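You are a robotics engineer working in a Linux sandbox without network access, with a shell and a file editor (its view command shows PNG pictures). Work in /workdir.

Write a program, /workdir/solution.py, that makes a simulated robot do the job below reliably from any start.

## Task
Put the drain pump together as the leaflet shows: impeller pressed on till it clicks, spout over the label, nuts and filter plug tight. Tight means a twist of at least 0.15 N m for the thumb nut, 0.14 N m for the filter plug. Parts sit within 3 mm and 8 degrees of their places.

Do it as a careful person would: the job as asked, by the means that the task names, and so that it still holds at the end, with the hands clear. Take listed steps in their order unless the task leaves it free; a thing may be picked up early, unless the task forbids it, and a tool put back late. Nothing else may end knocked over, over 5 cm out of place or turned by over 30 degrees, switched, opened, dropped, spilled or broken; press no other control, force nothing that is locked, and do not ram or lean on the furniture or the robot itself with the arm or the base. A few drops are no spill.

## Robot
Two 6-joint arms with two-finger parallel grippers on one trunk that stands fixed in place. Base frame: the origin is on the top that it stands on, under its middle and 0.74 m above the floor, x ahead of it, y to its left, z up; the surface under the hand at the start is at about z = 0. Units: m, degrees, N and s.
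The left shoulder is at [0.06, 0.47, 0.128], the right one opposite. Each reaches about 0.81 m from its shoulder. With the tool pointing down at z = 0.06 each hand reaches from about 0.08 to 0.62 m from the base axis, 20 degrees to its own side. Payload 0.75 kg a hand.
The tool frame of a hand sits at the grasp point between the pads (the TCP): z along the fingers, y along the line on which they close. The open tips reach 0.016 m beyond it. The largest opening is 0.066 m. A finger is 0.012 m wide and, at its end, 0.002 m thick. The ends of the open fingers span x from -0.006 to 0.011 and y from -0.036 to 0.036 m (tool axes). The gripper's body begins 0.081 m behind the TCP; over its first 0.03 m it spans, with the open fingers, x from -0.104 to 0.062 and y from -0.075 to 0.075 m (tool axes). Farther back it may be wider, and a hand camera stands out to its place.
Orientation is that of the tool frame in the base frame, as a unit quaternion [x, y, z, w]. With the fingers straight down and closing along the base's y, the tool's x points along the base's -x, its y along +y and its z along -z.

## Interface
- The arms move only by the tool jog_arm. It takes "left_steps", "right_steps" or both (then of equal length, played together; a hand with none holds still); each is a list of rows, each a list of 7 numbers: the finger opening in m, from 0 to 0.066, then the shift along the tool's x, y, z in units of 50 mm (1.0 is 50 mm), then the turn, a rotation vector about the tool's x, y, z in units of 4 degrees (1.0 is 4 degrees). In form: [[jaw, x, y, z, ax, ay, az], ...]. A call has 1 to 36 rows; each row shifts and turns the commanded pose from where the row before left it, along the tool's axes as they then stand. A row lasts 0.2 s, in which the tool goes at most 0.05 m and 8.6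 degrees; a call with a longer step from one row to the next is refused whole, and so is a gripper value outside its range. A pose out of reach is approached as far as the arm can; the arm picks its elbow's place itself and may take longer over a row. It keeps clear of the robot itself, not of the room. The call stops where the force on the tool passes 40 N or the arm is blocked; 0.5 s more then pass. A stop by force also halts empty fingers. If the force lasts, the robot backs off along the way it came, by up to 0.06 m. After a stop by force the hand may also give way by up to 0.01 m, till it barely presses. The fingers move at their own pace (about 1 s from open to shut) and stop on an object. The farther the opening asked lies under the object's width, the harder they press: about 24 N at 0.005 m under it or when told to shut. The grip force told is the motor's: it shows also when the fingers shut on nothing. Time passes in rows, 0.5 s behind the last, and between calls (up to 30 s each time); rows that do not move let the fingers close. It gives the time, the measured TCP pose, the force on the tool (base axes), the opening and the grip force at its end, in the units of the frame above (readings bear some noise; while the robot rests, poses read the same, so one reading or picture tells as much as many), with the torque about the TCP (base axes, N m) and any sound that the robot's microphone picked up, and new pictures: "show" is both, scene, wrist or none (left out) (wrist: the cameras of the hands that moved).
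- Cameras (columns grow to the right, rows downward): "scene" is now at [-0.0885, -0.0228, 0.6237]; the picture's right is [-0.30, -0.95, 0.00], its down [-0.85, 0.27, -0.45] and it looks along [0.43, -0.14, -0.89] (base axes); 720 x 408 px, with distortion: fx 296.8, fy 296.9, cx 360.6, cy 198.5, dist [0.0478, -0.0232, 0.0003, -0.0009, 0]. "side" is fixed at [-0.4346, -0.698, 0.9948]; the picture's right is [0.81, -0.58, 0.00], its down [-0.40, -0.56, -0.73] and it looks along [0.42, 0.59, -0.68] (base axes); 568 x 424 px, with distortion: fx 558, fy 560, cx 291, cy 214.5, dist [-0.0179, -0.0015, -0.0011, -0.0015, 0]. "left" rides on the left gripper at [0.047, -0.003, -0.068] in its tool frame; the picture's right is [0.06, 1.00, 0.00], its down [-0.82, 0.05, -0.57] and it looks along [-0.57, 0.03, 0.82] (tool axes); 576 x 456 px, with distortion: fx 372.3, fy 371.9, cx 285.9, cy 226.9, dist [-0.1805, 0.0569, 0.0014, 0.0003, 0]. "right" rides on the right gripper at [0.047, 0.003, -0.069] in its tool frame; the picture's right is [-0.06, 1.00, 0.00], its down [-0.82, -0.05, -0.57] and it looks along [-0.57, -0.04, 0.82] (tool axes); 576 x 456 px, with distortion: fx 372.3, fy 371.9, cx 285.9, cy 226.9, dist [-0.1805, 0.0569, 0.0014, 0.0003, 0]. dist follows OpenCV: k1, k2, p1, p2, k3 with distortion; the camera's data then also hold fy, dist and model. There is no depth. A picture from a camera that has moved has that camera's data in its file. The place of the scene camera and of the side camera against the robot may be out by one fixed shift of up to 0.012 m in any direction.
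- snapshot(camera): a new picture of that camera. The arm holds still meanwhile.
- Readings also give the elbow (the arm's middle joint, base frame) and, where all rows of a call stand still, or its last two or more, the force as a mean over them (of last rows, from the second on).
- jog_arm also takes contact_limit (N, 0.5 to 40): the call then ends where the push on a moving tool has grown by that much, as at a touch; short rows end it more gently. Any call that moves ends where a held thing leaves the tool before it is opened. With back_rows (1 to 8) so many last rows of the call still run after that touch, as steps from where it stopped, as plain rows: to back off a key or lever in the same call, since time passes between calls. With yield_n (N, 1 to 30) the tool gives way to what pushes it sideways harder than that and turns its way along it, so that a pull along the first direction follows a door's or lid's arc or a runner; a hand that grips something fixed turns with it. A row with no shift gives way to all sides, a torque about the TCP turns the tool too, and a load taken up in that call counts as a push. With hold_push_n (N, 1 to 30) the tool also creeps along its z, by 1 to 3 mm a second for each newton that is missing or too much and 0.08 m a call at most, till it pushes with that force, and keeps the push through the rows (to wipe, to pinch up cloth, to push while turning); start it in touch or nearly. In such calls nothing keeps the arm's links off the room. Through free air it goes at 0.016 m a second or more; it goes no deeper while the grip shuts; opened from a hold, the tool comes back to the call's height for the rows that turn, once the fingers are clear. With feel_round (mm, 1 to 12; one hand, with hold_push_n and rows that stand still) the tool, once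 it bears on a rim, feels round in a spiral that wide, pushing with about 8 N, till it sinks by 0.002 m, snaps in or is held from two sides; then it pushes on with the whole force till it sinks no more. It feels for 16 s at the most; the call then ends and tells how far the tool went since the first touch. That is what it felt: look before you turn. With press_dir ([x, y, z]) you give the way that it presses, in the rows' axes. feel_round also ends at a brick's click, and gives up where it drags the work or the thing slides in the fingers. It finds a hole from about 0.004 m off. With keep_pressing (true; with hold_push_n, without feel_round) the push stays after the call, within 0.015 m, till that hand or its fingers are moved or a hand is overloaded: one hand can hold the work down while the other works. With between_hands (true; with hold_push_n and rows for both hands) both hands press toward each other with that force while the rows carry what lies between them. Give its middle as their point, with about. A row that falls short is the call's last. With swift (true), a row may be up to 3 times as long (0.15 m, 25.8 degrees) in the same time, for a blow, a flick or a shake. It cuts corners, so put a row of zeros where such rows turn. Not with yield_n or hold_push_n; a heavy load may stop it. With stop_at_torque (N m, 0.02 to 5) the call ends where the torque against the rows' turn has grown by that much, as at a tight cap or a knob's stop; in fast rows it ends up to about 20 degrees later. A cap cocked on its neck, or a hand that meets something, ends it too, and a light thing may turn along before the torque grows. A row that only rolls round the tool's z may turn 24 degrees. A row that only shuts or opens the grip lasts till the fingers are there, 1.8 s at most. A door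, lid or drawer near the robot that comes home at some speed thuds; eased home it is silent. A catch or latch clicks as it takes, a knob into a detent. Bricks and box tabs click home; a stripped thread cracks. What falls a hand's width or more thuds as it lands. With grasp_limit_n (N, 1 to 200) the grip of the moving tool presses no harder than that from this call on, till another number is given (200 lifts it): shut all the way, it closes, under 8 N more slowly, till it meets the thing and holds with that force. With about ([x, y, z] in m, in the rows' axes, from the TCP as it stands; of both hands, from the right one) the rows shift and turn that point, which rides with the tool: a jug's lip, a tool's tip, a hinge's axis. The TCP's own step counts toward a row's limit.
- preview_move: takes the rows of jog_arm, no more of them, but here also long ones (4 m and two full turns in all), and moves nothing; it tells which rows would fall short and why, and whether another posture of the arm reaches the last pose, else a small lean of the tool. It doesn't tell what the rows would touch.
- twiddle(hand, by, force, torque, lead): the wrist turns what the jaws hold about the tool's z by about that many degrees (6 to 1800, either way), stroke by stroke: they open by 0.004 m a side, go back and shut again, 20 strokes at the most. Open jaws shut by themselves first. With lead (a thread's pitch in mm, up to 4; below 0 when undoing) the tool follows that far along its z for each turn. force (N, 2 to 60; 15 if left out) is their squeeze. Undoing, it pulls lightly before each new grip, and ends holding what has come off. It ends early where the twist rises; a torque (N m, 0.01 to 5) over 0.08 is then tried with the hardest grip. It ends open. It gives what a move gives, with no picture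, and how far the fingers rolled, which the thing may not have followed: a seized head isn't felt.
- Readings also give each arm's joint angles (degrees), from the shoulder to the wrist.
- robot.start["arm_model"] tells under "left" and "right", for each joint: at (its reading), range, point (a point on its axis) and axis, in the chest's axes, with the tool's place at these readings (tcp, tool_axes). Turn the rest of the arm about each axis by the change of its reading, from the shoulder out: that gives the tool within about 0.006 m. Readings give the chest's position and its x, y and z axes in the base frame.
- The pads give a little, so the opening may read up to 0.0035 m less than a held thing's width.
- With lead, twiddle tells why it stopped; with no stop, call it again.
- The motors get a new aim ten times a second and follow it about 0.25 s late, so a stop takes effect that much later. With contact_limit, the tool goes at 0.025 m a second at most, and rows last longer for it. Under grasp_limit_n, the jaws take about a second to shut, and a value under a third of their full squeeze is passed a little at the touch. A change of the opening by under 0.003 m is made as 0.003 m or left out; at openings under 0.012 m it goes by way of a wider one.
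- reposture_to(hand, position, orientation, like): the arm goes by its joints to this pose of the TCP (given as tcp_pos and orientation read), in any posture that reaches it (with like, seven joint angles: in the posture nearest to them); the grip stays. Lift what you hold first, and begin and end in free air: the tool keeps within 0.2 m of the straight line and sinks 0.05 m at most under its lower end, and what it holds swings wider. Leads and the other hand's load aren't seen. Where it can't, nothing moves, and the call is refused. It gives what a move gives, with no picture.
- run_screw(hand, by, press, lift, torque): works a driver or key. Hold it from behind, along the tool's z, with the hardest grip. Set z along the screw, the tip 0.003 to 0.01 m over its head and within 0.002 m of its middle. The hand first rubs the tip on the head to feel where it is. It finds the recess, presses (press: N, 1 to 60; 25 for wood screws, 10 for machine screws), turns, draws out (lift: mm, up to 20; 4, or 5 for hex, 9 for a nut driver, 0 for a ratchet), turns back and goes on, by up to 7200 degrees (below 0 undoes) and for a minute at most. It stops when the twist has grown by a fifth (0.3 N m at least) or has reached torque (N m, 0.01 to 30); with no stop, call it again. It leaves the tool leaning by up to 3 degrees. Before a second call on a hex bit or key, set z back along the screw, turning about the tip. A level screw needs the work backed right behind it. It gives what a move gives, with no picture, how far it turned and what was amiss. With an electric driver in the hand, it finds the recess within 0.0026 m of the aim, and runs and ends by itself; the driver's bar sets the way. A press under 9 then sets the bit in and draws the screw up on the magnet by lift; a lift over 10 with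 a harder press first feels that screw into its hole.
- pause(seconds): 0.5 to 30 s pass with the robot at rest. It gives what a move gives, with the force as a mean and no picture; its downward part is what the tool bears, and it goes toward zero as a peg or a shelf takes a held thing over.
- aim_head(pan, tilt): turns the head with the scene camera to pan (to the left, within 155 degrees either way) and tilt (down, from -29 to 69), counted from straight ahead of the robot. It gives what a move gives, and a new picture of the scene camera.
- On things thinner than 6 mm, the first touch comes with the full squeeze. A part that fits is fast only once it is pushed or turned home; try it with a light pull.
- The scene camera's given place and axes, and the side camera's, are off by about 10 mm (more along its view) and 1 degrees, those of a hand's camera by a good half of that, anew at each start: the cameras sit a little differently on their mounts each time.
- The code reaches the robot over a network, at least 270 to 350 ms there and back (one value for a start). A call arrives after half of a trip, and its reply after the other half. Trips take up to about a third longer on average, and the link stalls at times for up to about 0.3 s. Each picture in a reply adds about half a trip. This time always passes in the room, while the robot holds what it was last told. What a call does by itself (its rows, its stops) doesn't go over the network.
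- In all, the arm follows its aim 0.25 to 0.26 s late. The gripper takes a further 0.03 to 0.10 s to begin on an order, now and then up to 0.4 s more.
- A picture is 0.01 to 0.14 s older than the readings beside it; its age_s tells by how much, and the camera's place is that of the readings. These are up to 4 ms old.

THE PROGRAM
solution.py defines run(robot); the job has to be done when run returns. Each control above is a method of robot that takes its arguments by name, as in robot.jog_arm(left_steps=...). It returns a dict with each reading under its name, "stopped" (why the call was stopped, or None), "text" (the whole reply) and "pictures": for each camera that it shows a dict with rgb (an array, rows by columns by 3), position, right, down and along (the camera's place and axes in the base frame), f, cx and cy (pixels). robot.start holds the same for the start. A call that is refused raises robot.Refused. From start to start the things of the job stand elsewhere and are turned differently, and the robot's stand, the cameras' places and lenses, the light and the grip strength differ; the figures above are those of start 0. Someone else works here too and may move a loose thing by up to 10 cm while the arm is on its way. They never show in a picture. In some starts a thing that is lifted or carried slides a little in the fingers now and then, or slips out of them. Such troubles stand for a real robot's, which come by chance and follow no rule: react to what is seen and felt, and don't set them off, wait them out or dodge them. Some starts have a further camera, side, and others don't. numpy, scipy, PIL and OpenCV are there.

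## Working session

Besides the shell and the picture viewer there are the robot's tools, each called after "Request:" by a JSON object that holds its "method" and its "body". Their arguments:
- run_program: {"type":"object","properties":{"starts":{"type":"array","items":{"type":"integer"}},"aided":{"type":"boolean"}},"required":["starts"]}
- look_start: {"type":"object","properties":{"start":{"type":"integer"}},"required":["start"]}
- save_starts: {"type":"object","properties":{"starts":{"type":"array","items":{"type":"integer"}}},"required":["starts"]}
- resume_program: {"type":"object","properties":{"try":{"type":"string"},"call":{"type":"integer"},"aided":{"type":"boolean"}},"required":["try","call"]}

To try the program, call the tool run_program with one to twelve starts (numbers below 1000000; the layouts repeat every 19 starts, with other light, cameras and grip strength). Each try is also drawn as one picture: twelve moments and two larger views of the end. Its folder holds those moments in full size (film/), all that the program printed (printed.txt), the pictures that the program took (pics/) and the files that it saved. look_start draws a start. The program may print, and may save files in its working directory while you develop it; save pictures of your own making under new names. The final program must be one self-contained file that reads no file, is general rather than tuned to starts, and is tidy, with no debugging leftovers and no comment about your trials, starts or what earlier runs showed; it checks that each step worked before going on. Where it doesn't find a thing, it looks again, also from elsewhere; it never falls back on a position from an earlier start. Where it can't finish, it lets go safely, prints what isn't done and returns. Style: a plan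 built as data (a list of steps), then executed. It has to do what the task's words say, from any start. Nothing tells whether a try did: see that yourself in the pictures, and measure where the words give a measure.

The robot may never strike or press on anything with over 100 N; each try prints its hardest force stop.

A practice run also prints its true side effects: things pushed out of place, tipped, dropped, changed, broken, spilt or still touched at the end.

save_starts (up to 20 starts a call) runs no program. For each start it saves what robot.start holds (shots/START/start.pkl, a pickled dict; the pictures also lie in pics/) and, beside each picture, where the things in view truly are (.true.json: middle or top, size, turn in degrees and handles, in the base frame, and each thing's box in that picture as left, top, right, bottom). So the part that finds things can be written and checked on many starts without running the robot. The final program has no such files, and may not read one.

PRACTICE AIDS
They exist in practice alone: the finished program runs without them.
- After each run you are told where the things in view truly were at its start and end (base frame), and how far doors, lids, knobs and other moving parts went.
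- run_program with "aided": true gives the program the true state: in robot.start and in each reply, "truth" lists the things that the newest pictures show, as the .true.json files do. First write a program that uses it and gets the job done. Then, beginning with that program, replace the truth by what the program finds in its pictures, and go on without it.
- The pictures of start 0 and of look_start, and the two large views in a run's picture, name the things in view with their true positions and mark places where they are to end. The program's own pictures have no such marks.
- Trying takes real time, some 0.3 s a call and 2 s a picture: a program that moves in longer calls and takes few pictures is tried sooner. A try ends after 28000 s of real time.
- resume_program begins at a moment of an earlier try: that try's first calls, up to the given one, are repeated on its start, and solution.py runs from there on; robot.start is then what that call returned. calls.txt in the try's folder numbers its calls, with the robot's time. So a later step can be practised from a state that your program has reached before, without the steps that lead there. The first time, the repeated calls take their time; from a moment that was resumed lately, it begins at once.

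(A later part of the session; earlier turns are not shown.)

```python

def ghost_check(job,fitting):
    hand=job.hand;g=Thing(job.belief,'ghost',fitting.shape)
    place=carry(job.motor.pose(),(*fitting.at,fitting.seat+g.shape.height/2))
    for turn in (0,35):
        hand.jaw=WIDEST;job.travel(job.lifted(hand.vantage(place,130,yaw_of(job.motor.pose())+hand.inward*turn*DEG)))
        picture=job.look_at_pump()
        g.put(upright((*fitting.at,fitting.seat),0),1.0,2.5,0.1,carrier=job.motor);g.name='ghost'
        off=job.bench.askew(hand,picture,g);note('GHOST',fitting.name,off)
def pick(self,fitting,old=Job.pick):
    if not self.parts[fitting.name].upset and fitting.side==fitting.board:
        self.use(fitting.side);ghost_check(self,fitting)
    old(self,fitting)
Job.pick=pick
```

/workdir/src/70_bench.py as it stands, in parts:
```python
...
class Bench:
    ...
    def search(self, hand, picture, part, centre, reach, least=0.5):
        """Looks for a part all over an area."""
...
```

Request:
{"method": "run_program", "body": {"starts": [78,79,80,81,82,83,84,92,93,86,95,55], "aided": true}}

```text
start 78: the program ran to its end; ended at 2835 s after 1644 calls; force stops 0; side effects: none; picture: runs/045_start78/film.png
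truly, at the start (base frame, m): pump motor middle [0.13, 0.036, 0.044], turned -94.0 degrees; rotor middle [0.18, 0.2, 0.041], turned -90.0 degrees; bearing plate middle [0.08, 0.31, 0.018], turned -90.0 degrees; shaft seal middle [0.08, 0.25, 0.016], turned -90.0 degrees; gasket ring middle [0.18, 0.295, 0.022], turned -90.0 degrees; pump housing middle [0.186, -0.224, 0.044], turned -97.0 degrees; impeller middle [0.08, 0.19, 0.018], turned -90.0 degrees; thumb nut middle [0.087, -0.192, 0.019], turned -7.0 degrees; thumb nut middle [0.08, -0.246, 0.019], turned -7.0 degrees; filter plug middle [0.1, -0.128, 0.036], turned -7.0 degrees; pump leaflet middle [0.367, 0.316, 0.133], turned -96.0 degrees; rotor board middle [0.13, 0.25, 0.012], turned -90.0 degrees; housing board middle [0.143, -0.189, 0.021], turned -97.0 degrees
truly, at the end (base frame, m): pump motor middle [0.132, 0.033, 0.044], turned -99.0 degrees; rotor middle [0.132, 0.033, 0.056], turned -103.0 degrees; bearing plate middle [0.132, 0.033, 0.063], turned -76.0 degrees; shaft seal middle [0.132, 0.033, 0.074], turned -104.0 degrees; gasket ring middle [0.132, 0.033, 0.059], turned 176.0 degrees; pump housing middle [0.122, 0.035, 0.095], turned -100.0 degrees; impeller middle [0.132, 0.033, 0.085], turned -147.0 degrees; thumb nut middle [0.124, -0.013, 0.077], turned 93.0 degrees; thumb nut middle [0.14, 0.08, 0.076], turned -150.0 degrees; filter plug middle [0.133, 0.033, 0.123], turned 35.0 degrees; pump leaflet middle [0.367, 0.316, 0.133], turned -96.0 degrees; rotor board middle [0.13, 0.25, 0.012], turned -90.0 degrees; housing board middle [0.143, -0.189, 0.021], turned -97.0 degrees
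tighten the left nut: the left nut does not get tight
The pump is put together.

start 79: the program ran to its end; ended at 2235 s after 1307 calls; force stops 0; side effects: none; picture: runs/045_start79/film.png
truly, at the start (base frame, m): pump motor middle [0.241, 0.032, 0.044], turned -70.0 degrees; rotor middle [0.33, 0.2, 0.041], turned -90.0 degrees; bearing plate middle [0.23, 0.31, 0.018], turned -90.0 degrees; shaft seal middle [0.23, 0.25, 0.016], turned -90.0 degrees; gasket ring middle [0.33, 0.295, 0.022], turned -90.0 degrees; pump housing middle [0.339, -0.22, 0.044], turned -90.0 degrees; impeller middle [0.23, 0.19, 0.018], turned -90.0 degrees; thumb nut middle [0.237, -0.2, 0.019], turned 0.0 degrees; thumb nut middle [0.237, -0.255, 0.019], turned 0.0 degrees; filter plug middle [0.242, -0.135, 0.036], turned 0.0 degrees; pump leaflet middle [0.496, 0.403, 0.133], turned -90.0 degrees; housing board middle [0.292, -0.19, 0.021], turned -90.0 degrees; rotor board middle [0.28, 0.25, 0.012], turned -90.0 degrees
truly, at the end (base frame, m): pump motor middle [0.244, 0.031, 0.044], turned -72.0 degrees; rotor middle [0.245, 0.031, 0.056], turned -71.0 degrees; bearing plate middle [0.245, 0.032, 0.063], turned -71.0 degrees; shaft seal middle [0.244, 0.031, 0.074], turned -71.0 degrees; gasket ring middle [0.243, 0.031, 0.059], turned -155.0 degrees; pump housing middle [0.232, 0.029, 0.095], turned -72.0 degrees; impeller middle [0.245, 0.031, 0.085], turned -27.0 degrees; thumb nut middle [0.258, -0.013, 0.077], turned 81.0 degrees; thumb nut middle [0.229, 0.076, 0.076], turned -142.0 degrees; filter plug middle [0.242, 0.032, 0.123], turned 63.0 degrees; rotor board middle [0.28, 0.25, 0.012], turned -90.0 degrees; housing board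 middle [0.292, -0.19, 0.021], turned -90.0 degrees; pump leaflet middle [0.496, 0.403, 0.133], turned -90.0 degrees
The pump is put together.

start 80: the program ran to its end; ended at 2354 s after 1340 calls; force stops 0; side effects: none; picture: runs/045_start80/film.png
truly, at the start (base frame, m): pump motor middle [0.194, 0.039, 0.044], turned -72.0 degrees; rotor middle [0.28, 0.2, 0.041], turned -90.0 degrees; bearing plate middle [0.18, 0.31, 0.018], turned -90.0 degrees; shaft seal middle [0.18, 0.25, 0.016], turned -90.0 degrees; gasket ring middle [0.28, 0.295, 0.022], turned -90.0 degrees; pump housing middle [0.281, -0.215, 0.044], turned -91.0 degrees; impeller middle [0.18, 0.19, 0.018], turned -90.0 degrees; thumb nut middle [0.18, -0.193, 0.019], turned -1.0 degrees; thumb nut middle [0.179, -0.248, 0.019], turned -1.0 degrees; filter plug middle [0.186, -0.128, 0.036], turned -1.0 degrees; pump leaflet middle [0.464, 0.383, 0.133], turned -91.0 degrees; rotor board middle [0.23, 0.25, 0.012], turned -90.0 degrees; housing board middle [0.235, -0.184, 0.021], turned -91.0 degrees
truly, at the end (base frame, m): pump motor middle [0.193, 0.04, 0.044], turned -74.0 degrees; rotor middle [0.193, 0.04, 0.056], turned -74.0 degrees; bearing plate middle [0.193, 0.04, 0.063], turned -74.0 degrees; shaft seal middle [0.192, 0.04, 0.074], turned -74.0 degrees; gasket ring middle [0.194, 0.04, 0.059], turned -161.0 degrees; pump housing middle [0.183, 0.036, 0.095], turned -74.0 degrees; impeller middle [0.193, 0.04, 0.085], turned -119.0 degrees; thumb nut middle [0.206, -0.006, 0.076], turned 60.0 degrees; thumb nut middle [0.18, 0.085, 0.076], turned -123.0 degrees; filter plug middle [0.194, 0.039, 0.123], turned 61.0 degrees; rotor board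 middle [0.23, 0.25, 0.012], turned -90.0 degrees; housing board middle [0.235, -0.184, 0.021], turned -91.0 degrees; pump leaflet middle [0.464, 0.383, 0.133], turned -91.0 degrees
The pump is put together.

start 81: the program ran to its end; ended at 2500 s after 1497 calls; force stops 0; side effects: none; picture: runs/045_start81/film.png
truly, at the start (base frame, m): pump motor middle [0.284, 0.02, 0.044], turned -97.0 degrees; rotor middle [0.33, 0.199, 0.041], turned -87.0 degrees; bearing plate middle [0.224, 0.304, 0.018], turned -87.0 degrees; shaft seal middle [0.227, 0.244, 0.016], turned -87.0 degrees; gasket ring middle [0.325, 0.294, 0.022], turned -87.0 degrees; pump housing middle [0.327, -0.22, 0.044], turned -90.0 degrees; impeller middle [0.23, 0.184, 0.018], turned -87.0 degrees; thumb nut middle [0.225, -0.2, 0.019], turned 0.0 degrees; thumb nut middle [0.225, -0.255, 0.019], turned 0.0 degrees; filter plug middle [0.23, -0.135, 0.036], turned 0.0 degrees; housing board middle [0.28, -0.19, 0.021], turned -90.0 degrees; pump leaflet middle [0.508, 0.398, 0.133], turned -93.0 degrees; rotor board middle [0.277, 0.246, 0.012], turned -87.0 degrees
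truly, at the end (base frame, m): pump motor middle [0.284, 0.02, 0.044], turned -99.0 degrees; rotor middle [0.285, 0.02, 0.056], turned -100.0 degrees; bearing plate middle [0.284, 0.02, 0.063], turned -99.0 degrees; shaft seal middle [0.284, 0.02, 0.074], turned -100.0 degrees; gasket ring middle [0.285, 0.022, 0.059], turned 170.0 degrees; pump housing middle [0.274, 0.023, 0.095], turned -100.0 degrees; impeller middle [0.285, 0.02, 0.085], turned -55.0 degrees; thumb nut middle [0.292, 0.067, 0.076], turned -66.0 degrees; thumb nut middle [0.277, -0.026, 0.076], turned 82.0 degrees; filter plug middle [0.285, 0.022, 0.123], turned 36.0 degrees; rotor board middle [0.277, 0.246, 0.012], turned -87.0 degrees; housing board middle [0.28, -0.19, 0.021], turned -90.0 degrees; pump leaflet middle [0.508, 0.398, 0.133], turned -93.0 degrees
The pump is put together.

start 82: the program ran to its end; ended at 2181 s after 1276 calls; force stops 0; side effects: none; picture: runs/045_start82/film.png
truly, at the start (base frame, m): pump motor middle [0.138, 0.023, 0.044], turned -83.0 degrees; rotor middle [0.18, 0.2, 0.041], turned -90.0 degrees; bearing plate middle [0.08, 0.31, 0.018], turned -90.0 degrees; shaft seal middle [0.08, 0.25, 0.016], turned -90.0 degrees; gasket ring middle [0.18, 0.295, 0.022], turned -90.0 degrees; pump housing middle [0.194, -0.213, 0.044], turned -93.0 degrees; impeller middle [0.08, 0.19, 0.018], turned -90.0 degrees; thumb nut middle [0.093, -0.187, 0.019], turned -3.0 degrees; thumb nut middle [0.09, -0.242, 0.019], turned -3.0 degrees; filter plug middle [0.101, -0.123, 0.036], turned -3.0 degrees; pump leaflet middle [0.364, 0.336, 0.133], turned -93.0 degrees; rotor board middle [0.13, 0.25, 0.012], turned -90.0 degrees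; housing board middle [0.148, -0.18, 0.021], turned -93.0 degrees
truly, at the end (base frame, m): pump motor middle [0.138, 0.023, 0.044], turned -85.0 degrees; rotor middle [0.138, 0.022, 0.056], turned -86.0 degrees; bearing plate middle [0.138, 0.023, 0.063], turned -61.0 degrees; shaft seal middle [0.137, 0.023, 0.074], turned -131.0 degrees; gasket ring middle [0.138, 0.024, 0.059], turned -173.0 degrees; pump housing middle [0.128, 0.022, 0.095], turned -84.0 degrees; thumb nut middle [0.134, 0.07, 0.076], turned -130.0 degrees; thumb nut middle [0.143, -0.024, 0.076], turned 89.0 degrees; filter plug middle [0.139, 0.023, 0.123], turned 49.0 degrees; pump leaflet middle [0.364, 0.336, 0.133], turned -93.0 degrees; rotor board middle [0.13, 0.25, 0.012], turned -90.0 degrees; housing board middle [0.148, -0.18, 0.021], turned -93.0 degrees
push the seal on: the seal is not where it was
The pump is put together.

start 83: the program ran to its end; ended at 2254 s after 1357 calls; force stops 0; side effects: none; picture: runs/045_start83/film.png
truly, at the start (base frame, m): pump motor middle [0.193, 0.0, 0.044], turned -96.0 degrees; rotor middle [0.23, 0.15, 0.041], turned -90.0 degrees; bearing plate middle [0.13, 0.26, 0.018], turned -90.0 degrees; shaft seal middle [0.13, 0.2, 0.016], turned -90.0 degrees; gasket ring middle [0.23, 0.245, 0.022], turned -90.0 degrees; pump housing middle [0.244, -0.261, 0.044], turned -86.0 degrees; impeller middle [0.13, 0.14, 0.018], turned -90.0 degrees; thumb nut middle [0.141, -0.248, 0.019], turned 4.0 degrees; thumb nut middle [0.145, -0.303, 0.019], turned 4.0 degrees; filter plug middle [0.141, -0.183, 0.036], turned 4.0 degrees; pump leaflet middle [0.407, 0.34, 0.133], turned -90.0 degrees; rotor board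 middle [0.18, 0.2, 0.012], turned -90.0 degrees; housing board middle [0.195, -0.235, 0.021], turned -86.0 degrees
truly, at the end (base frame, m): pump motor middle [0.193, -0.001, 0.044], turned -96.0 degrees; rotor middle [0.193, -0.002, 0.056], turned -97.0 degrees; bearing plate middle [0.193, -0.002, 0.063], turned -96.0 degrees; shaft seal middle [0.193, -0.001, 0.074], turned -98.0 degrees; gasket ring middle [0.194, -0.001, 0.059], turned 168.0 degrees; pump housing middle [0.183, 0.001, 0.095], turned -96.0 degrees; impeller middle [0.193, -0.002, 0.085], turned -142.0 degrees; thumb nut middle [0.188, -0.048, 0.076], turned 46.0 degrees; thumb nut middle [0.198, 0.046, 0.076], turned -160.0 degrees; filter plug middle [0.194, 0.0, 0.123], turned 28.0 degrees; pump leaflet middle [0.407, 0.34, 0.133], turned -90.0 degrees; housing board middle [0.195, -0.235, 0.021], turned -86.0 degrees; rotor board middle [0.18, 0.2, 0.012], turned -90.0 degrees
The pump is put together.

start 84: the program ran to its end; ended at 2248 s after 1338 calls; force stops 0; side effects: none; picture: runs/045_start84/film.png
truly, at the start (base frame, m): pump motor middle [0.258, 0.023, 0.044], turned -80.0 degrees; rotor middle [0.328, 0.197, 0.041], turned -87.0 degrees; bearing plate middle [0.222, 0.301, 0.018], turned -87.0 degrees; shaft seal middle [0.225, 0.241, 0.016], turned -87.0 degrees; gasket ring middle [0.322, 0.292, 0.022], turned -87.0 degrees; pump housing middle [0.341, -0.217, 0.044], turned -86.0 degrees; impeller middle [0.228, 0.181, 0.018], turned -87.0 degrees; thumb nut middle [0.238, -0.204, 0.019], turned 4.0 degrees; thumb nut middle [0.241, -0.259, 0.019], turned 4.0 degrees; filter plug middle [0.238, -0.139, 0.036], turned 4.0 degrees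; pump leaflet middle [0.5, 0.397, 0.133], turned -89.0 degrees; rotor board middle [0.275, 0.244, 0.012], turned -87.0 degrees; housing board middle [0.292, -0.19, 0.021], turned -86.0 degrees
truly, at the end (base frame, m): pump motor middle [0.256, 0.02, 0.044], turned -93.0 degrees; rotor middle [0.257, 0.02, 0.056], turned -92.0 degrees; bearing plate middle [0.257, 0.02, 0.063], turned -93.0 degrees; shaft seal middle [0.257, 0.02, 0.074], turned -93.0 degrees; gasket ring middle [0.256, 0.02, 0.059], turned 178.0 degrees; pump housing middle [0.245, 0.022, 0.095], turned -93.0 degrees; impeller middle [0.257, 0.02, 0.085], turned -138.0 degrees; thumb nut middle [0.254, -0.027, 0.077], turned 63.0 degrees; thumb nut middle [0.259, 0.067, 0.076], turned 146.0 degrees; filter plug middle [0.256, 0.021, 0.123], turned 31.0 degrees; rotor board middle [0.275, 0.244, 0.012], turned -87.0 degrees; housing board middle [0.292, -0.191, 0.021], turned -86.0 degrees; pump leaflet middle [0.5, 0.397, 0.133], turned -89.0 degrees
The pump is put together.

start 92: the program ran to its end; ended at 2251 s after 1292 calls; force stops 0; side effects: none; picture: runs/045_start92/film.png
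truly, at the start (base frame, m): pump motor middle [0.195, -0.018, 0.044], turned -83.0 degrees; rotor middle [0.218, 0.139, 0.041], turned -92.0 degrees; bearing plate middle [0.122, 0.253, 0.018], turned -92.0 degrees; shaft seal middle [0.12, 0.193, 0.016], turned -92.0 degrees; gasket ring middle [0.222, 0.234, 0.022], turned -92.0 degrees; pump housing middle [0.227, -0.27, 0.044], turned -90.0 degrees; impeller middle [0.118, 0.133, 0.018], turned -92.0 degrees; thumb nut middle [0.125, -0.25, 0.019], turned 0.0 degrees; thumb nut middle [0.125, -0.305, 0.019], turned 0.0 degrees; filter plug middle [0.13, -0.185, 0.036], turned 0.0 degrees; pump leaflet middle [0.391, 0.33, 0.133], turned -88.0 degrees; rotor board middle [0.17, 0.191, 0.012], turned -92.0 degrees; housing board middle [0.18, -0.24, 0.021], turned -90.0 degrees
truly, at the end (base frame, m): pump motor middle [0.194, -0.02, 0.044], turned -85.0 degrees; rotor middle [0.193, -0.02, 0.056], turned -88.0 degrees; bearing plate middle [0.194, -0.021, 0.063], turned -84.0 degrees; shaft seal middle [0.193, -0.02, 0.074], turned -85.0 degrees; gasket ring middle [0.194, -0.021, 0.059], turned -176.0 degrees; pump housing middle [0.183, -0.02, 0.095], turned -86.0 degrees; impeller middle [0.193, -0.02, 0.085], turned -130.0 degrees; thumb nut middle [0.198, -0.067, 0.077], turned 69.0 degrees; thumb nut middle [0.19, 0.027, 0.076], turned -140.0 degrees; filter plug middle [0.194, -0.019, 0.123], turned 77.0 degrees; pump leaflet middle [0.391, 0.33, 0.133], turned -88.0 degrees; housing board middle [0.18, -0.24, 0.021], turned -90.0 degrees; rotor board middle [0.17, 0.191, 0.012], turned -92.0 degrees
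put the bearing plate on: the bearing plate is not where it was
The pump is put together.

start 93: the program ran to its end; ended at 2752 s after 1634 calls; force stops 0; side effects: none; picture: runs/045_start93/film.png
truly, at the start (base frame, m): pump motor middle [0.226, 0.037, 0.044], turned -102.0 degrees; rotor middle [0.33, 0.2, 0.041], turned -90.0 degrees; bearing plate middle [0.23, 0.31, 0.018], turned -90.0 degrees; shaft seal middle [0.23, 0.25, 0.016], turned -90.0 degrees; gasket ring middle [0.33, 0.295, 0.022], turned -90.0 degrees; pump housing middle [0.33, -0.213, 0.044], turned -92.0 degrees; impeller middle [0.23, 0.19, 0.018], turned -90.0 degrees; thumb nut middle [0.229, -0.19, 0.019], turned -2.0 degrees; thumb nut middle [0.227, -0.245, 0.019], turned -2.0 degrees; filter plug middle [0.236, -0.125, 0.036], turned -2.0 degrees; housing board middle [0.284, -0.182, 0.021], turned -92.0 degrees; pump leaflet middle [0.504, 0.401, 0.133], turned -89.0 degrees; rotor board middle [0.28, 0.25, 0.012], turned -90.0 degrees
truly, at the end (base frame, m): pump motor middle [0.224, 0.039, 0.044], turned -103.0 degrees; rotor middle [0.224, 0.038, 0.056], turned -126.0 degrees; bearing plate middle [0.225, 0.038, 0.063], turned -107.0 degrees; shaft seal middle [0.224, 0.039, 0.074], turned -119.0 degrees; gasket ring middle [0.224, 0.039, 0.059], turned 167.0 degrees; pump housing middle [0.212, 0.041, 0.095], turned -103.0 degrees; impeller middle [0.224, 0.038, 0.085], turned -65.0 degrees; thumb nut middle [0.213, -0.007, 0.076], turned 60.0 degrees; thumb nut middle [0.235, 0.085, 0.076], turned 53.0 degrees; filter plug middle [0.223, 0.039, 0.123], turned 30.0 degrees; rotor board middle [0.28, 0.25, 0.012], turned -90.0 degrees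; housing board middle [0.284, -0.183, 0.021], turned -91.0 degrees; pump leaflet middle [0.504, 0.401, 0.133], turned -89.0 degrees
put the rotor in: the rotor has slipped out of the fingers
put the bearing plate on: the bearing plate is not where it was
run the left nut down: the left nut has slipped out of the fingers
The pump is put together.

start 86: the program ran to its end; ended at 2274 s after 1331 calls; force stops 0; side effects: none; picture: runs/045_start86/film.png
truly, at the start (base frame, m): pump motor middle [0.134, 0.02, 0.044], turned -107.0 degrees; rotor middle [0.18, 0.2, 0.041], turned -90.0 degrees; bearing plate middle [0.08, 0.31, 0.018], turned -90.0 degrees; shaft seal middle [0.08, 0.25, 0.016], turned -90.0 degrees; gasket ring middle [0.18, 0.295, 0.022], turned -90.0 degrees; pump housing middle [0.176, -0.219, 0.044], turned -92.0 degrees; impeller middle [0.08, 0.19, 0.018], turned -90.0 degrees; thumb nut middle [0.075, -0.195, 0.019], turned -2.0 degrees; thumb nut middle [0.073, -0.25, 0.019], turned -2.0 degrees; filter plug middle [0.082, -0.13, 0.036], turned -2.0 degrees; pump leaflet middle [0.381, 0.369, 0.133], turned -92.0 degrees; rotor board middle [0.13, 0.25, 0.012], turned -90.0 degrees; housing board middle [0.13, -0.187, 0.021], turned -92.0 degrees
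truly, at the end (base frame, m): pump motor middle [0.135, 0.018, 0.044], turned -109.0 degrees; rotor middle [0.134, 0.018, 0.056], turned -112.0 degrees; bearing plate middle [0.134, 0.018, 0.063], turned -81.0 degrees; shaft seal middle [0.134, 0.019, 0.074], turned -111.0 degrees; gasket ring middle [0.134, 0.018, 0.059], turned 165.0 degrees; pump housing middle [0.125, 0.021, 0.095], turned -110.0 degrees; impeller middle [0.134, 0.018, 0.085], turned -156.0 degrees; thumb nut middle [0.119, -0.026, 0.076], turned 32.0 degrees; thumb nut middle [0.15, 0.063, 0.076], turned -156.0 degrees; filter plug middle [0.135, 0.018, 0.123], turned 25.0 degrees; pump leaflet middle [0.381, 0.369, 0.133], turned -92.0 degrees; rotor board middle [0.13, 0.25, 0.012], turned -90.0 degrees; housing board middle [0.13, -0.187, 0.021], turned -92.0 degrees
press the impeller on till it clicks: the impeller is not where it was
The pump is put together.

start 95: the program ran to its end; ended at 2163 s after 1240 calls; force stops 0; side effects: none; picture: runs/045_start95/film.png
truly, at the start (base frame, m): pump motor middle [0.19, -0.032, 0.044], turned -101.0 degrees; rotor middle [0.23, 0.15, 0.041], turned -90.0 degrees; bearing plate middle [0.13, 0.26, 0.018], turned -90.0 degrees; shaft seal middle [0.13, 0.2, 0.016], turned -90.0 degrees; gasket ring middle [0.23, 0.245, 0.022], turned -90.0 degrees; pump housing middle [0.227, -0.27, 0.044], turned -90.0 degrees; impeller middle [0.13, 0.14, 0.018], turned -90.0 degrees; thumb nut middle [0.125, -0.25, 0.019], turned 0.0 degrees; thumb nut middle [0.125, -0.305, 0.019], turned 0.0 degrees; filter plug middle [0.13, -0.185, 0.036], turned 0.0 degrees; pump leaflet middle [0.403, 0.309, 0.133], turned -89.0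 degrees; rotor board middle [0.18, 0.2, 0.012], turned -90.0 degrees; housing board middle [0.18, -0.24, 0.021], turned -90.0 degrees
truly, at the end (base frame, m): pump motor middle [0.191, -0.032, 0.044], turned -102.0 degrees; rotor middle [0.19, -0.032, 0.056], turned -107.0 degrees; bearing plate middle [0.19, -0.032, 0.063], turned -101.0 degrees; shaft seal middle [0.19, -0.032, 0.074], turned -104.0 degrees; gasket ring middle [0.19, -0.033, 0.059], turned 168.0 degrees; pump housing middle [0.18, -0.03, 0.095], turned -102.0 degrees; impeller middle [0.19, -0.032, 0.085], turned -149.0 degrees; thumb nut middle [0.2, 0.014, 0.076], turned 152.0 degrees; thumb nut middle [0.181, -0.078, 0.077], turned 96.0 degrees; filter plug middle [0.191, -0.032, 0.123], turned 33.0 degrees; pump leaflet middle [0.403, 0.309, 0.133], turned -89.0 degrees; housing board middle [0.18, -0.24, 0.021], turned -90.0 degrees; rotor board middle [0.18, 0.2, 0.012], turned -90.0 degrees
The pump is put together.

start 55: the program ran to its end; ended at 2343 s after 1312 calls; force stops 0; side effects: none; picture: runs/045_start55/film.png
truly, at the start (base frame, m): pump motor middle [0.226, 0.037, 0.044], turned -102.0 degrees; rotor middle [0.33, 0.2, 0.041], turned -90.0 degrees; bearing plate middle [0.23, 0.31, 0.018], turned -90.0 degrees; shaft seal middle [0.23, 0.25, 0.016], turned -90.0 degrees; gasket ring middle [0.33, 0.295, 0.022], turned -90.0 degrees; pump housing middle [0.33, -0.213, 0.044], turned -92.0 degrees; impeller middle [0.23, 0.19, 0.018], turned -90.0 degrees; thumb nut middle [0.229, -0.19, 0.019], turned -2.0 degrees; thumb nut middle [0.227, -0.245, 0.019], turned -2.0 degrees; filter plug middle [0.236, -0.125, 0.036], turned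 -2.0 degrees; pump leaflet middle [0.504, 0.401, 0.133], turned -89.0 degrees; housing board middle [0.284, -0.182, 0.021], turned -92.0 degrees; rotor board middle [0.28, 0.25, 0.012], turned -90.0 degrees
truly, at the end (base frame, m): pump motor middle [0.225, 0.036, 0.044], turned -103.0 degrees; rotor middle [0.226, 0.035, 0.056], turned -106.0 degrees; bearing plate middle [0.225, 0.035, 0.063], turned -104.0 degrees; shaft seal middle [0.225, 0.036, 0.074], turned -105.0 degrees; gasket ring middle [0.224, 0.036, 0.059], turned 168.0 degrees; pump housing middle [0.214, 0.04, 0.095], turned -103.0 degrees; impeller middle [0.226, 0.035, 0.085], turned -148.0 degrees; thumb nut middle [0.215, -0.01, 0.077], turned 39.0 degrees; thumb nut middle [0.236, 0.082, 0.076], turned -98.0 degrees; filter plug middle [0.225, 0.037, 0.123], turned 44.0 degrees; rotor board middle [0.28, 0.25, 0.012], turned -90.0 degrees; housing board middle [0.284, -0.182, 0.021], turned -92.0 degrees; pump leaflet middle [0.504, 0.401, 0.133], turned -89.0 degrees
put the housing on, its spout over the label: the housing is not where it was
The pump is put together.
```

```bash
cd /workdir; cp -r src bak/src_045
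python3 - <<'EOF'
import glob,re,collections
G=collections.defaultdict(list);P=collections.defaultdict(list)
for d in sorted(glob.glob('/workdir/runs/045_start*')):
    q=None
    for l in open(d+'/log.txt'):
        m=re.search(r'askew (.*) q ([\d.]+)',l)
        if m: q=float(m[2])
        m=re.search(r'GHOST ([a-z ]+) ',l)
        if m: G[m[1]].append(q)
        m=re.search(r'placed ([a-z ]+) ',l)
        if m: P[m[1]].append(q)
for k in P: print(k,'ghost',sorted(G[k])[::-1][:6],'real',sorted(P[k])[:6])
EOF
cat dev/st.py; grep -h "stroke" runs/045_start79/log.txt | tail -3 | cut -c1-330
```

```text
rotor ghost [0.41, 0.37, 0.37, 0.37, 0.36, 0.36] real [0.59, 0.65, 0.66, 0.69, 0.7, 0.7]
bearing plate ghost [0.41, 0.4, 0.39, 0.38, 0.38, 0.38] real [0.76, 0.76, 0.78, 0.79, 0.84, 0.84]
seal ghost [0.3, 0.29, 0.28, 0.27, 0.26, 0.22] real [0.74, 0.8, 0.83, 0.83, 0.85, 0.85]
impeller ghost [0.24, 0.19, 0.18, 0.18, 0.17, 0.16] real [0.47, 0.49, 0.54, 0.56, 0.56, 0.57]
gasket ghost [0.13, 0.12, 0.11, 0.1, 0.1, 0.09] real [0.65, 0.65, 0.66, 0.66, 0.67, 0.71]
housing ghost [0.24, 0.24, 0.24, 0.24, 0.22, 0.22] real [0.54, 0.57, 0.57, 0.59, 0.59, 0.59]
right nut ghost [0.24, 0.22, 0.22, 0.22, 0.2, 0.19] real [0.65, 0.65, 0.66, 0.66, 0.67, 0.68]
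left nut ghost [] real [0.63, 0.64, 0.66, 0.67, 0.67, 0.69]
filter plug ghost [0.27, 0.25, 0.21, 0.21, 0.2, 0.2] real [0.58, 0.62, 0.65, 0.66, 0.66, 0.66]
import sys,re
# st.py RUN : strokes in short
out=[]
for l in open(f'/workdir/runs/{sys.argv[1]}/log.txt'):
    m=re.match(r'\[(\d+)\] stroke \[(.*?)\] \[(.*?)\] (\S+) (\S+) (.*)',l)
    if m:
        k=int(sys.argv[2]) if len(sys.argv)>2 else -1
        t=re.findall(r'z \[\s*(\S+)\.\s+\S+\] yaw (\S+)\.0 tilt (\d+)',m[6]);t=t[min(k,len(t)-1)] if t else ('?','?','?')
        out.append(f"{m[2]}/{float(m[4]):.0f}/{t[0]}/{t[1]}")
    elif re.search('===|TROUBLE|approach|stopped|heard',l): out.append('\n'+l.strip()[:90])
print(' '.join(out))
[1268] stroke [0.19] [0.03, -0.03, 0.21] 42.80 1.57 TRUE rel [-2.  1.] z [102. 144.] yaw 76.0 tilt 0  tilt 0  yaw -71.0 tilt 0 drag 0.02
[1285] stroke [0.21 0.19 0.23 0.56] [0.05, 0.16, 0.54] 42.20 1.83 TRUE rel [-2.  1.] z [102. 144.] yaw 63.0 tilt 0  tilt 0  yaw -72.0 tilt 0 drag 0.02
[1301] stroke [0.78] [0.05, 0.02, 0.78] 42.20 1.87 TRUE rel [-2.  1.] z [102. 144.] yaw 63.0 tilt 0  tilt 0  yaw -72.0 tilt 0 drag 0.02
```

```bash
cd /workdir; cat > dev/tw.py <<'EOF'
import glob,re,sys
# tw.py RUN STEP N : the last N strokes of a step, for all starts
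for d in sorted(glob.glob(f'/workdir/runs/{sys.argv[1]}_start*')):
    step=None;out=[]
    for l in open(d+'/log.txt'):
        m=re.search(r'=== step (\d+)',l)
        if m: step=m[1]
        m=re.match(r'\[(\d+)\] stroke \[(.*?)\] \[(.*?)\] (\S+) (\S+) (.*)',l)
        if m and step in sys.argv[2].split(','):
            out.append((step,' '.join(f'{round(100*float(x))}' for x in m[2].split())+f' @{m[5]}'))
    n=int(sys.argv[3]);print(d.split('start')[1],' || '.join(' | '.join([t for s,t in out if s==k][-n:]) for k in sys.argv[2].split(',')))
EOF
python3 dev/tw.py 045 12,13 4 | cut -c1-260; python3 dev/tw.py 043 13 2 | cut -c1-200; echo; python3 dev/tw.py 045 9,10,11 2 | cut -c1-220;  grep -h heard runs/04[35]*/log.txt | cut -d' ' -f2- | sort | uniq -c
```

```text
55 0 @0.78 | 5 @1.04 | 6 @1.31 | 8 @1.57 || 10 20 16 27 28 @1.83 | 29 @1.88
78 3 @0.78 | 1 @1.04 | 3 @1.31 | 5 @1.57 || 3 8 12 18 22 26 25 28 @1.83 | 47 @1.91
79 1 @0.78 | 6 @1.04 | 4 @1.31 | 19 @1.57 || 21 19 23 56 @1.83 | 78 @1.87
80 2 @0.78 | 1 @1.04 | 7 @1.31 | 6 @1.57 || 13 14 23 22 25 41 @1.83 | 57 @1.89
81 3 @0.78 | 4 @1.04 | 7 @1.31 | 3 @1.57 || 7 12 15 22 24 27 30 @1.83 | 25 54 @1.90
82 5 @0.78 | 3 @1.04 | 8 @1.31 | 8 @1.57 || 10 16 19 26 24 25 29 @1.83 | 61 @1.90
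83 7 @0.78 | 4 @1.04 | 2 @1.31 | 2 @1.57 || 6 8 10 15 14 16 20 27 31 @1.83 | 28 @1.92
84 1 @0.78 | 5 @1.04 | 5 @1.31 | 5 @1.57 || 5 7 2 10 19 15 22 26 30 @1.83 | 28 @1.92
86 5 @0.78 | 2 @1.04 | 2 @1.31 | 6 @1.57 || 7 14 17 19 25 27 28 @1.83 | 65 @1.90
92 5 @0.78 | 5 @1.04 | 8 @1.31 | 6 @1.57 || 13 17 17 23 28 @1.83 | 29 @1.88
93 3 @0.78 | 1 @1.04 | 7 @1.31 | 7 @1.57 || 2 6 7 12 15 22 24 28 @1.83 | 31 @1.91
95 6 @0.78 | 2 @1.04 | 0 @1.31 | 4 @1.57 || 6 12 11 19 21 26 27 @1.83 | 41 @1.90
47 4 1 5 10 18 15 20 23 25 29 @1.83 | 28 @1.93
48 
49 14 17 20 23 27 27 @1.83 | 55 @1.89
50 12 14 16 22 24 26 29 @1.83 | 40 @1.90
51 12 19 23 27 28 @1.83 | 26 56 @1.88
52 10 7 16 22 21 27 26 41 @1.83 | 44 @1.91
53 4 4 8 7 11 14 18 26 29 @1.83 | 24 35 @1.92
54 
55 
56 5 12 15 19 23 26 26 45 @1.83 | 67 @1.91
57 1 6 14 15 21 23 23 26 @1.83 | 49 @1.91
58 3 7 3 3 7 12 12 18 23 25 25 44 @1.83 | 43 @1.95

55 34 @6.67 | 36 @6.69 || 8 14 24 21 23 28 @5.92 | 16 15 7 4 26 32 @6.02 || 37 @6.71 | 37 @6.72
78 3 -1 -11 0 15 29 @10.25 | 14 0 -23 -6 18 34 @10.34 || 14 20 24 26 32 @6.02 | 18 10 3 -5 31 @6.09 || 37 @10.43 | 34 @10.45
79 5 -3 -5 -12 14 31 @6.30 | 10 4 -10 -15 14 31 @6.39 || 0 10 30 31 @5.83 | 8 9 -3 30 @5.89 || 12 0 9 42 @6.49 | 10 0 9 42 @6.55
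80 46 @6.20 | 34 @6.22 || 32 @5.92 | 36 @5.94 || 51 @6.24 | 52 @6.25
81 28 36 @7.05 | 22 35 @7.08 || 27 25 16 8 3 -1 @6.49 | 32 @6.58 || 11 47 @7.11 | 9 49 @7.14
82 35 @6.11 | 34 37 @6.13 || 34 @6.02 | 37 @6.03 || 44 @6.16 | 44 @6.17
83 15 31 41 @6.39 | -2 8 37 @6.44 || 21 22 25 30 28 @5.92 | 26 14 10 1 27 31 @6.00 || 6 6 45 @6.49 | 4 1 42 @6.53
84 16 9 7 -3 15 48 @6.77 | 26 13 6 -4 2 37 @6.86 || -1 10 37 @5.92 | 6 -1 35 51 @5.97 || 20 12 11 2 43 @6.96 | 20 15 6 -6 45 @7.03
86 10 8 -2 9 23 34 @6.58 | 15 12 5 8 33 @6.67 || 6 2 25 27 29 @6.11 | 23 13 6 -6 22 32 @6.19 || 40 @6.75 | 43 @6.77
92 32 34 @6.49 | 32 35 @6.52 || 9 12 27 28 31 @5.83 | 5 -3 12 31 @5.91 || 14 50 @6.55 | 13 47 @6.58
93 -2 -12 19 41 @7.24 | 3 -3 7 27 41 @7.30 || 2 17 40 @6.20 | -1 4 39 @6.25 || 5 -2 -1 43 @7.38 | 4 -4 -4 42 @7.44
95 27 41 @6.49 | 11 30 35 @6.52 || 12 16 23 26 30 @5.92 | 5 -5 12 31 @6.00 || -1 13 51 @6.56 | -3 9 46 @6.61
     22 heard: snap
```

```bash
cd /workdir; python3 - <<'EOF'
import glob,re
for d in sorted(glob.glob('/workdir/runs/04[35]_start*')):
    step=None;free={'7':[],'8':[]};yaws=[];g=[]
    for l in open(d+'/log.txt'):
        m=re.search(r'=== step (\d+)',l)
        if m: step=m[1]
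        m=re.search(r'\] grip (\S+) (\S+)',l)
        if m and step in('7','8'): g.append(round(float(m[2])))
        m=re.match(r'\[(\d+)\] stroke \[(.*?)\] \[(.*?)\] (\S+) (\S+) (.*)',l)
        if m:
            if step in free: free[step].append(float(m[2]))
            y=re.search(r'(-?[\d.]+) tilt \d+ drag',l)
            if y and (not yaws or yaws[-1][1]!=y[1]): yaws.append((step,y[1]))
    if free['8']: print(d[-10:],g[-1],'free max',max(free['7']),max(free['8']),'mean %.2f %.2f'%(sum(free['7'])/len(free['7']),sum(free['8'])/len(free['8'])),' '.join(f'{s}:{float(y):.0f}' for s,y in yaws))
EOF
python3 dev/tw.py 045 9 60 | grep -E '^(78|93)' | sed 's/ @[0-9.]*//g' | cut -c1-1100
```

```text
43_start47 33 free max 0.1 0.12 mean 0.03 0.04 7:-106 12:-107 13:-108
43_start49 33 free max 0.09 0.1 mean 0.03 0.04 7:-100 9:-101 11:-103
43_start50 33 free max 0.09 0.09 mean 0.03 0.02 7:-71 13:-72
43_start51 31 free max 0.08 0.09 mean 0.03 0.03 7:-80 7:-79 9:-80 9:-82
43_start52 33 free max 0.06 0.08 mean 0.02 0.02 7:-92 9:-93 9:-95 10:-96 11:-97
43_start53 34 free max 0.07 0.09 mean 0.03 0.02 7:-79
43_start56 27 free max 0.08 0.07 mean 0.03 0.03 7:-88 7:-89 12:-90
43_start57 28 free max 0.09 0.08 mean 0.02 0.02 7:-101 9:-102 10:-103
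43_start58 33 free max 0.11 0.1 mean 0.04 0.04 7:-101 9:-103 13:-104
45_start55 33 free max 0.08 0.08 mean 0.03 0.03 7:-102 9:-101 9:-103
45_start78 30 free max 0.07 0.09 mean 0.03 0.03 7:-94 9:-96 9:-97 9:-98 13:-99
45_start79 24 free max 0.07 0.08 mean 0.03 0.03 7:-70 9:-71 13:-72
45_start80 33 free max 0.08 0.09 mean 0.03 0.04 7:-72 12:-73 13:-74
45_start81 27 free max 0.08 0.08 mean 0.03 0.04 7:-97 9:-98 13:-99
45_start82 32 free max 0.08 0.08 mean 0.03 0.03 7:-83 13:-85
45_start83 33 free max 0.1 0.1 mean 0.04 0.03 7:-96 7:-95 9:-96 9:-95 9:-96
45_start84 32 free max 0.09 0.1 mean 0.03 0.03 7:-80 7:-81 9:-85 9:-88 9:-91 9:-92 13:-93
45_start86 28 free max 0.07 0.1 mean 0.02 0.03 7:-107 9:-108 9:-109
45_start92 33 free max 0.08 0.09 mean 0.04 0.04 7:-84 9:-85
45_start93 33 free max 0.07 0.11 mean 0.03 0.04 7:-102 8:-101 8:-102 8:-101 9:-102 10:-103
45_start95 33 free max 0.09 0.08 mean 0.03 0.03 7:-101 7:-100 8:-101 11:-102
78 1 1 8 2 4 3 | 0 1 3 3 -1 6 | 2 2 4 2 1 8 | -1 -1 4 4 5 5 | 3 2 4 -1 1 10 | 2 3 0 6 4 4 | 4 2 5 4 1 0 | -2 -1 1 5 4 1 | 3 3 2 5 1 3 | 3 4 4 4 5 3 | 5 8 5 12 7 5 | 6 17 12 4 -1 -4 | 9 15 25 18 18 21 | 10 -1 -8 -9 16 19 | 11 -4 -12 0 21 18 | 10 0 -5 -9 13 26 | -3 1 -16 -7 18 22 | 9 4 -9 -4 20 19 | 0 3 -19 -1 8 30 | 8 0 -6 -16 13 23 | 4 3 -10 -9 11 27 | 4 -4 -10 -19 22 23 | 12 -1 -5 -18 11 34 | 4 2 -6 -14 8 30 | 10 1 -10 -13 24 24 | 0 -4 -11 -10 27 19 | 0 5 -11 -10 8 13 | 13 -2 -7 3 22 16 | 6 1 -19 0 17 19 | 12 -8 -7 1 13 19 | 5 1 -14 -5 13 33 | 12 1 -6 7 12 23 | 9 -2 -15 7 29 20 | 10 2 -6 5 21 25 | 9 0 -10 -2 18 17 | 13 -2 -5 2 23 15 | 12 8 -5 5 11 20 | 11 7 -12 -1 15 22 | 17 9 1 -4 5 30 | 20 12 2 -4 6 23 | 17 14 2 -6 7 31 | 15 3 -10 -8 8 26 | -2 -4 -13 5 7 28 | -7 -6 -2 0 21 20 | 0 -12 -21 8 23 16 | -5 -14 -8 8 15 17 | -1 -7 -10 21 17 28 | 14 0 -10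 -12 18 21 | 16 -3 -8 -6 19 27 | 4 -1 -8 0 13 25 | 6 -7 -11 3 21 21 | 1 -4 -13 -4 23 19 | 3 -1 -11 0 15 29 | 14 0 -23 -6 18 34
93 4 -2 2 5 5 2 | 6 1 6 1 6 6 | 5 5 3 5 4 6 | 3 2 4 2 7 4 | 4 2 3 4 1 1 | 7 1 4 6 2 9 | 3 1 1 7 5 6 | 4 -1 5 3 6 8 | 7 7 1 4 3 5 | 0 3 4 3 3 4 | 7 7 -2 4 8 8 | 2 8 5 6 8 11 | 2 4 9 11 11 14 | 14 13 13 7 -3 1 | 14 15 22 25 26 29 | 10 7 -4 2 20 30 | 19 14 14 6 -8 8 | 23 22 21 6 2 -10 | 26 26 26 27 17 6 | 13 35 28 29 28 22 | -2 -12 19 41 | 3 -3 7 27 41
```

```bash
cd /workdir; awk '/=== step 9/{p=1} /=== step 10/{p=0} p' runs/045_start84/log.txt | grep -E "stroke|approach|see motor" | tail -24 | sed -E 's/TRUE rel//g; s/ +/ /g' | cut -c1-250; python3 - <<'EOF'
import pickle,re
s,c=pickle.load(open('/workdir/runs/045_start84/rec.pkl','rb'))
L=[int(l[1:l.index(']')]) for l in open('/workdir/runs/045_start84/log.txt') if '=== step 10' in l][0]
for k in range(L-52,L):
    n,a,r=c[k]
    if n=='jog_arm' and 'grasp_limit_n' in a: print(k,[round(1000*x,1) for x in r['left_tcp_pos']],r['left_joint angles'][6],r['left_contact_force'],r['left_wrist_torque'],r['left_grip_width'])
EOF
```

```text
[935] see motor q 0.75 seen 0.72 d [ 0.15 -0.11 0.15 -0.06 -0.05 -0.06] 
[937] approach 1 [0.1 0.3 0.27]
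[945] stroke [0.04 0.01 0.03 0.05 0.06 0.07] [-0.06, 0.23, 0.04] 23.80 5.36 [ 7. -46.] z [69. 84.] yaw -157.0 tilt 0 | [-8. 46.] z [70. 85.] yaw 121.0 tilt 0 tilt 0 yaw -81.0 tilt 0 drag 0.00
[952] stroke [0.07 0.09 0.08 0.07 0.05 0.06] [-0.09, 0.25, 0.02] 23.80 5.45 [ 7. -46.] z [69. 84.] yaw -157.0 tilt 0 | [-8. 46.] z [69. 84.] yaw 88.0 tilt 0 tilt 0 yaw -81.0 tilt 0 drag 0.00
[959] stroke [-0. 0.01 0.01 0.06 0.11 0.06] [-0.02, 0.29, 0.02] 22.20 5.55 [ 7. -46.] z [69. 84.] yaw -157.0 tilt 0 | [-8. 46.] z [69. 84.] yaw 59.0 tilt 0 tilt 0 yaw -81.0 tilt 0 drag 0
[966] stroke [0.05 0.03 0. 0.04 0.06 0.05] [0.02, 0.16, 0.03] 22.30 5.64 [ 7. -46.] z [69. 84.] yaw -157.0 tilt 0 | [-8. 46.] z [69. 84.] yaw 17.0 tilt 0 tilt 0 yaw -81.0 tilt 0 drag 0.00
[973] stroke [0.07 0.08 0.03 0.07 0.08 0.07] [0.07, 0.24, 0.04] 23.20 5.73 [ 7. -46.] z [69. 84.] yaw -157.0 tilt 0 | [-8. 46.] z [69. 84.] yaw -21.0 tilt 0 tilt 0 yaw -81.0 tilt 0 drag 0.01
[980] stroke [ 0.01 0.06 -0.01 0.04 0.06 0.04] [-0.03, 0.2, 0.02] 23.80 5.83 [ 7. -46.] z [69. 84.] yaw -157.0 tilt 0 | [-8. 46.] z [69. 84.] yaw -56.0 tilt 0 tilt 0 yaw -81.0 tilt 0 drag 0.00
[987] stroke [0.04 0.07 0.06 0.06 0.06 0.12] [0.06, 0.33, 0.08] 23.60 5.92 [ 7. -47.] z [69. 84.] yaw -157.0 tilt 0 | [-8. 46.] z [69. 84.] yaw -89.0 tilt 0 tilt 0 yaw -81.0 tilt 0 drag 0.00
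[994] stroke [0.11 0.03 0.09 0.14 0.21 0.22] [0.05, 0.14, 0.21] 22.20 6.02 [ 7. -47.] z [69. 84.] yaw -157.0 tilt 0 | [-8. 46.] z [69. 84.] yaw -120.0 tilt 0 tilt 0 yaw -81.0 tilt 0 drag 0.01
[1001] stroke [0.17 0.15 0.15 0.13 0.13 0.11] [0.03, 0.2, 0.09] 23.80 6.11 [ 7. -47.] z [69. 84.] yaw -157.0 tilt 0 | [-8. 46.] z [69. 84.] yaw -144.0 tilt 0 tilt 0 yaw -81.0 tilt 0 drag 0.01
[1008] stroke [0.05 0.04 0.21 0.22 0.25 0.24] [0.06, 0.17, 0.23] 22.60 6.20 [ 5. -47.] z [69. 84.] yaw -160.0 tilt 0 | [-4. 47.] z [69. 84.] yaw -160.0 tilt 0 tilt 0 yaw -85.0 tilt 0 drag 0.01
[1015] stroke [ 0.21 0.14 0.07 -0.01 0.02 0.19] [0.0, 0.01, 0.2] 22.20 6.30 [ 5. -47.] z [69. 84.] yaw -159.0 tilt 0 | [-4. 47.] z [69. 84.] yaw -163.0 tilt 0 tilt 0 yaw -85.0 tilt 0 drag 0.01
[1023] stroke [ 0.2 0.27 0.15 0.08 -0.01 0.1 ] [-0.08, -0.13, 0.13] 22.20 6.39 [ 4. -47.] z [69. 84.] yaw -159.0 tilt 0 | [-4. 47.] z [69. 84.] yaw -165.0 tilt 0 tilt 0 yaw -85.0 tilt 0 drag 0.01
[1030] stroke [ 0.22 0.17 0.21 0.12 0.02 -0.01] [-0.1, 0.1, -0.02] 22.50 6.49 [ 4. -47.] z [69. 84.] yaw -155.0 tilt 0 | [-4. 47.] z [69. 84.] yaw -169.0 tilt 0 tilt 0 yaw -85.0 tilt 0 drag 0.01
[1037] stroke [0.15 0.21 0.26 0.24 0.18 0.14] [0.04, 0.07, 0.15] 23.20 6.58 [ 2. -47.] z [69. 84.] yaw -149.0 tilt 0 | [-2. 47.] z [69. 84.] yaw 167.0 tilt 0 tilt 0 yaw -88.0 tilt 0 drag 0.01
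[1039] see motor q 0.14 seen 0.76 d [ 1.19 -1.5 0.2 -0.01 -0.06 -0.32] MISSED
[1039] see motor q 0.78 seen 0.74 d [-0.9 -2.46 0.11 -0.04 -0.01 -6.76] 
[1041] approach 1 [ 0.16 -0.73 -0.5 ]
[1051] stroke [-0.09 0.2 0.19 0.25 0.32 0.29] [-0.07, 0.06, 0.21] 23.10 6.67 [ -1. -47.] z [69. 84.] yaw -145.0 tilt 0 | [ 1. 47.] z [69. 84.] yaw 150.0 tilt 0 tilt 0 yaw -91.0 tilt 0 drag 0.01
[1059] stroke [ 0.16 0.09 0.07 -0.03 0.15 0.48] [0.0, 0.06, 0.35] 22.60 6.77 [ -1. -47.] z [69. 84.] yaw -139.0 tilt 0 | [ 0. 47.] z [69. 84.] yaw 147.0 tilt 0 tilt 0 yaw -91.0 tilt 0 drag 0.01
[1067] stroke [ 0.26 0.13 0.06 -0.04 0.02 0.37] [-0.01, -0.03, 0.27] 22.30 6.86 [ -1. -47.] z [69. 85.] yaw -133.0 tilt 0 | [ 2. 47.] z [69. 84.] yaw 145.0 tilt 0 tilt 0 yaw -92.0 tilt 0 drag 0.01
1015 [249.7, 60.7, 96.5] 1.9 [0.4, 0.9, -0.3] [-0.07, -0.13, 0.23] 0.0237
1016 [249.7, 60.7, 96.5] -4.5 [1.4, 3.5, 0.5] [-0.07, 0.11, 0.26] 0.0238
1018 [249.7, 60.7, 96.6] -11.1 [1.2, 3.2, 0.9] [-0.12, 0.05, 0.15] 0.0238
1019 [249.7, 60.7, 96.6] -17.4 [-1.8, 3.6, -0.5] [-0.11, -0.07, 0.1] 0.0236
1020 [249.7, 61.0, 96.6] -23.7 [-0.5, 5.3, -0.9] [-0.06, 0.01, 0.0] 0.0226
1021 [249.6, 61.0, 96.6] -28.8 [-0.9, 2.4, 0.1] [-0.08, -0.13, 0.13] 0.0222
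1023 [250.1, 60.3, 97.2] 1.7 [0.1, 1.8, -0.3] [0.02, -0.12, 0.25] 0.0236
1024 [250.1, 60.4, 97.2] -4.7 [1.1, 1.8, -1.1] [0.04, -0.08, 0.2] 0.0237
1025 [250.0, 60.4, 97.2] -10.9 [2.4, -0.1, -0.2] [-0.02, 0.15, 0.2] 0.0238
1026 [249.9, 60.4, 97.2] -17.0 [0.8, 1.4, -0.5] [0.0, 0.07, 0.12] 0.0238
1027 [249.8, 60.5, 97.2] -23.5 [0.8, 0.9, 0.4] [-0.04, -0.08, 0.04] 0.0236
1028 [249.9, 60.7, 97.2] -29.6 [2.0, 2.9, -0.7] [-0.1, 0.1, -0.02] 0.0225
1030 [250.1, 60.8, 97.4] 1.7 [2.4, -2.3, -3.2] [-0.04, -0.15, 0.18] 0.0226
1031 [250.4, 61.0, 97.5] -4.5 [2.2, 1.8, -0.1] [0.03, 0.01, 0.22] 0.0229
1032 [250.8, 61.2, 97.3] -10.0 [2.6, 1.2, -0.2] [0.04, 0.11, 0.26] 0.0229
1033 [251.3, 61.4, 97.2] -16.6 [2.0, 2.5, -0.9] [-0.03, 0.19, 0.23] 0.0231
1034 [251.6, 61.7, 97.3] -22.3 [3.4, 3.4, 0.2] [0.1, 0.16, 0.18] 0.0232
1035 [251.8, 61.7, 97.3] -28.5 [0.6, 3.6, -1.6] [0.04, 0.07, 0.15] 0.0232
1042 [252.3, 57.0, 94.6] -7.3 [-1.5, 0.9, 0.8] [-0.06, -0.05, -0.07] 0.0226
1043 [252.6, 57.2, 94.7] -12.3 [0.0, 0.1, 0.4] [0.01, 0.02, 0.21] 0.0223
1044 [253.2, 57.4, 95.0] -17.7 [1.2, -0.4, -3.3] [-0.05, -0.03, 0.21] 0.0223
1045 [254.0, 58.0, 95.3] -23.6 [0.2, 1.7, -0.2] [-0.06, 0.1, 0.25] 0.0226
1046 [254.6, 57.9, 95.4] -29.7 [0.7, -0.1, -0.4] [0.12, 0.29, 0.3] 0.0229
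1048 [255.0, 57.9, 95.6] -35.8 [1.0, 2.4, 0.4] [-0.04, 0.03, 0.3] 0.0231
1051 [255.9, 58.6, 95.5] -6.3 [1.4, 0.7, 0.6] [-0.13, -0.1, 0.18] 0.0238
1052 [255.5, 58.7, 95.6] -12.5 [-0.1, 2.3, -0.6] [-0.12, -0.05, 0.11] 0.0238
1053 [255.1, 58.1, 95.9] -18.5 [2.8, 0.9, -0.5] [-0.06, -0.01, 0.08] 0.0236
1054 [254.6, 58.1, 95.9] -25.0 [1.3, 2.1, 0.3] [0.0, 0.03, -0.02] 0.0229
1055 [254.4, 57.7, 95.9] -30.7 [-1.0, 2.4, -0.1] [-0.07, -0.01, 0.16] 0.0223
1056 [254.4, 57.8, 96.0] -35.4 [-1.4, 3.1, 1.3] [0.15, 0.27, 0.46] 0.0226
1059 [256.2, 58.1, 96.2] -6.0 [2.3, 1.8, 1.8] [-0.04, -0.01, 0.27] 0.0238
1060 [256.0, 58.1, 96.2] -12.5 [0.3, 3.5, 4.6] [0.02, 0.13, 0.12] 0.0238
1061 [255.7, 58.2, 96.0] -18.9 [1.6, 2.2, 3.0] [-0.04, 0.01, 0.07] 0.0236
1062 [255.3, 58.1, 96.0] -25.1 [0.5, 2.9, 0.1] [-0.06, -0.01, -0.03] 0.0231
1063 [254.6, 57.9, 96.1] -30.7 [0.4, 4.6, 2.7] [0.02, 0.23, 0.0] 0.0223
1064 [254.3, 57.6, 96.3] -35.5 [-0.6, 3.4, -0.7] [0.12, 0.14, 0.37] 0.0223
```

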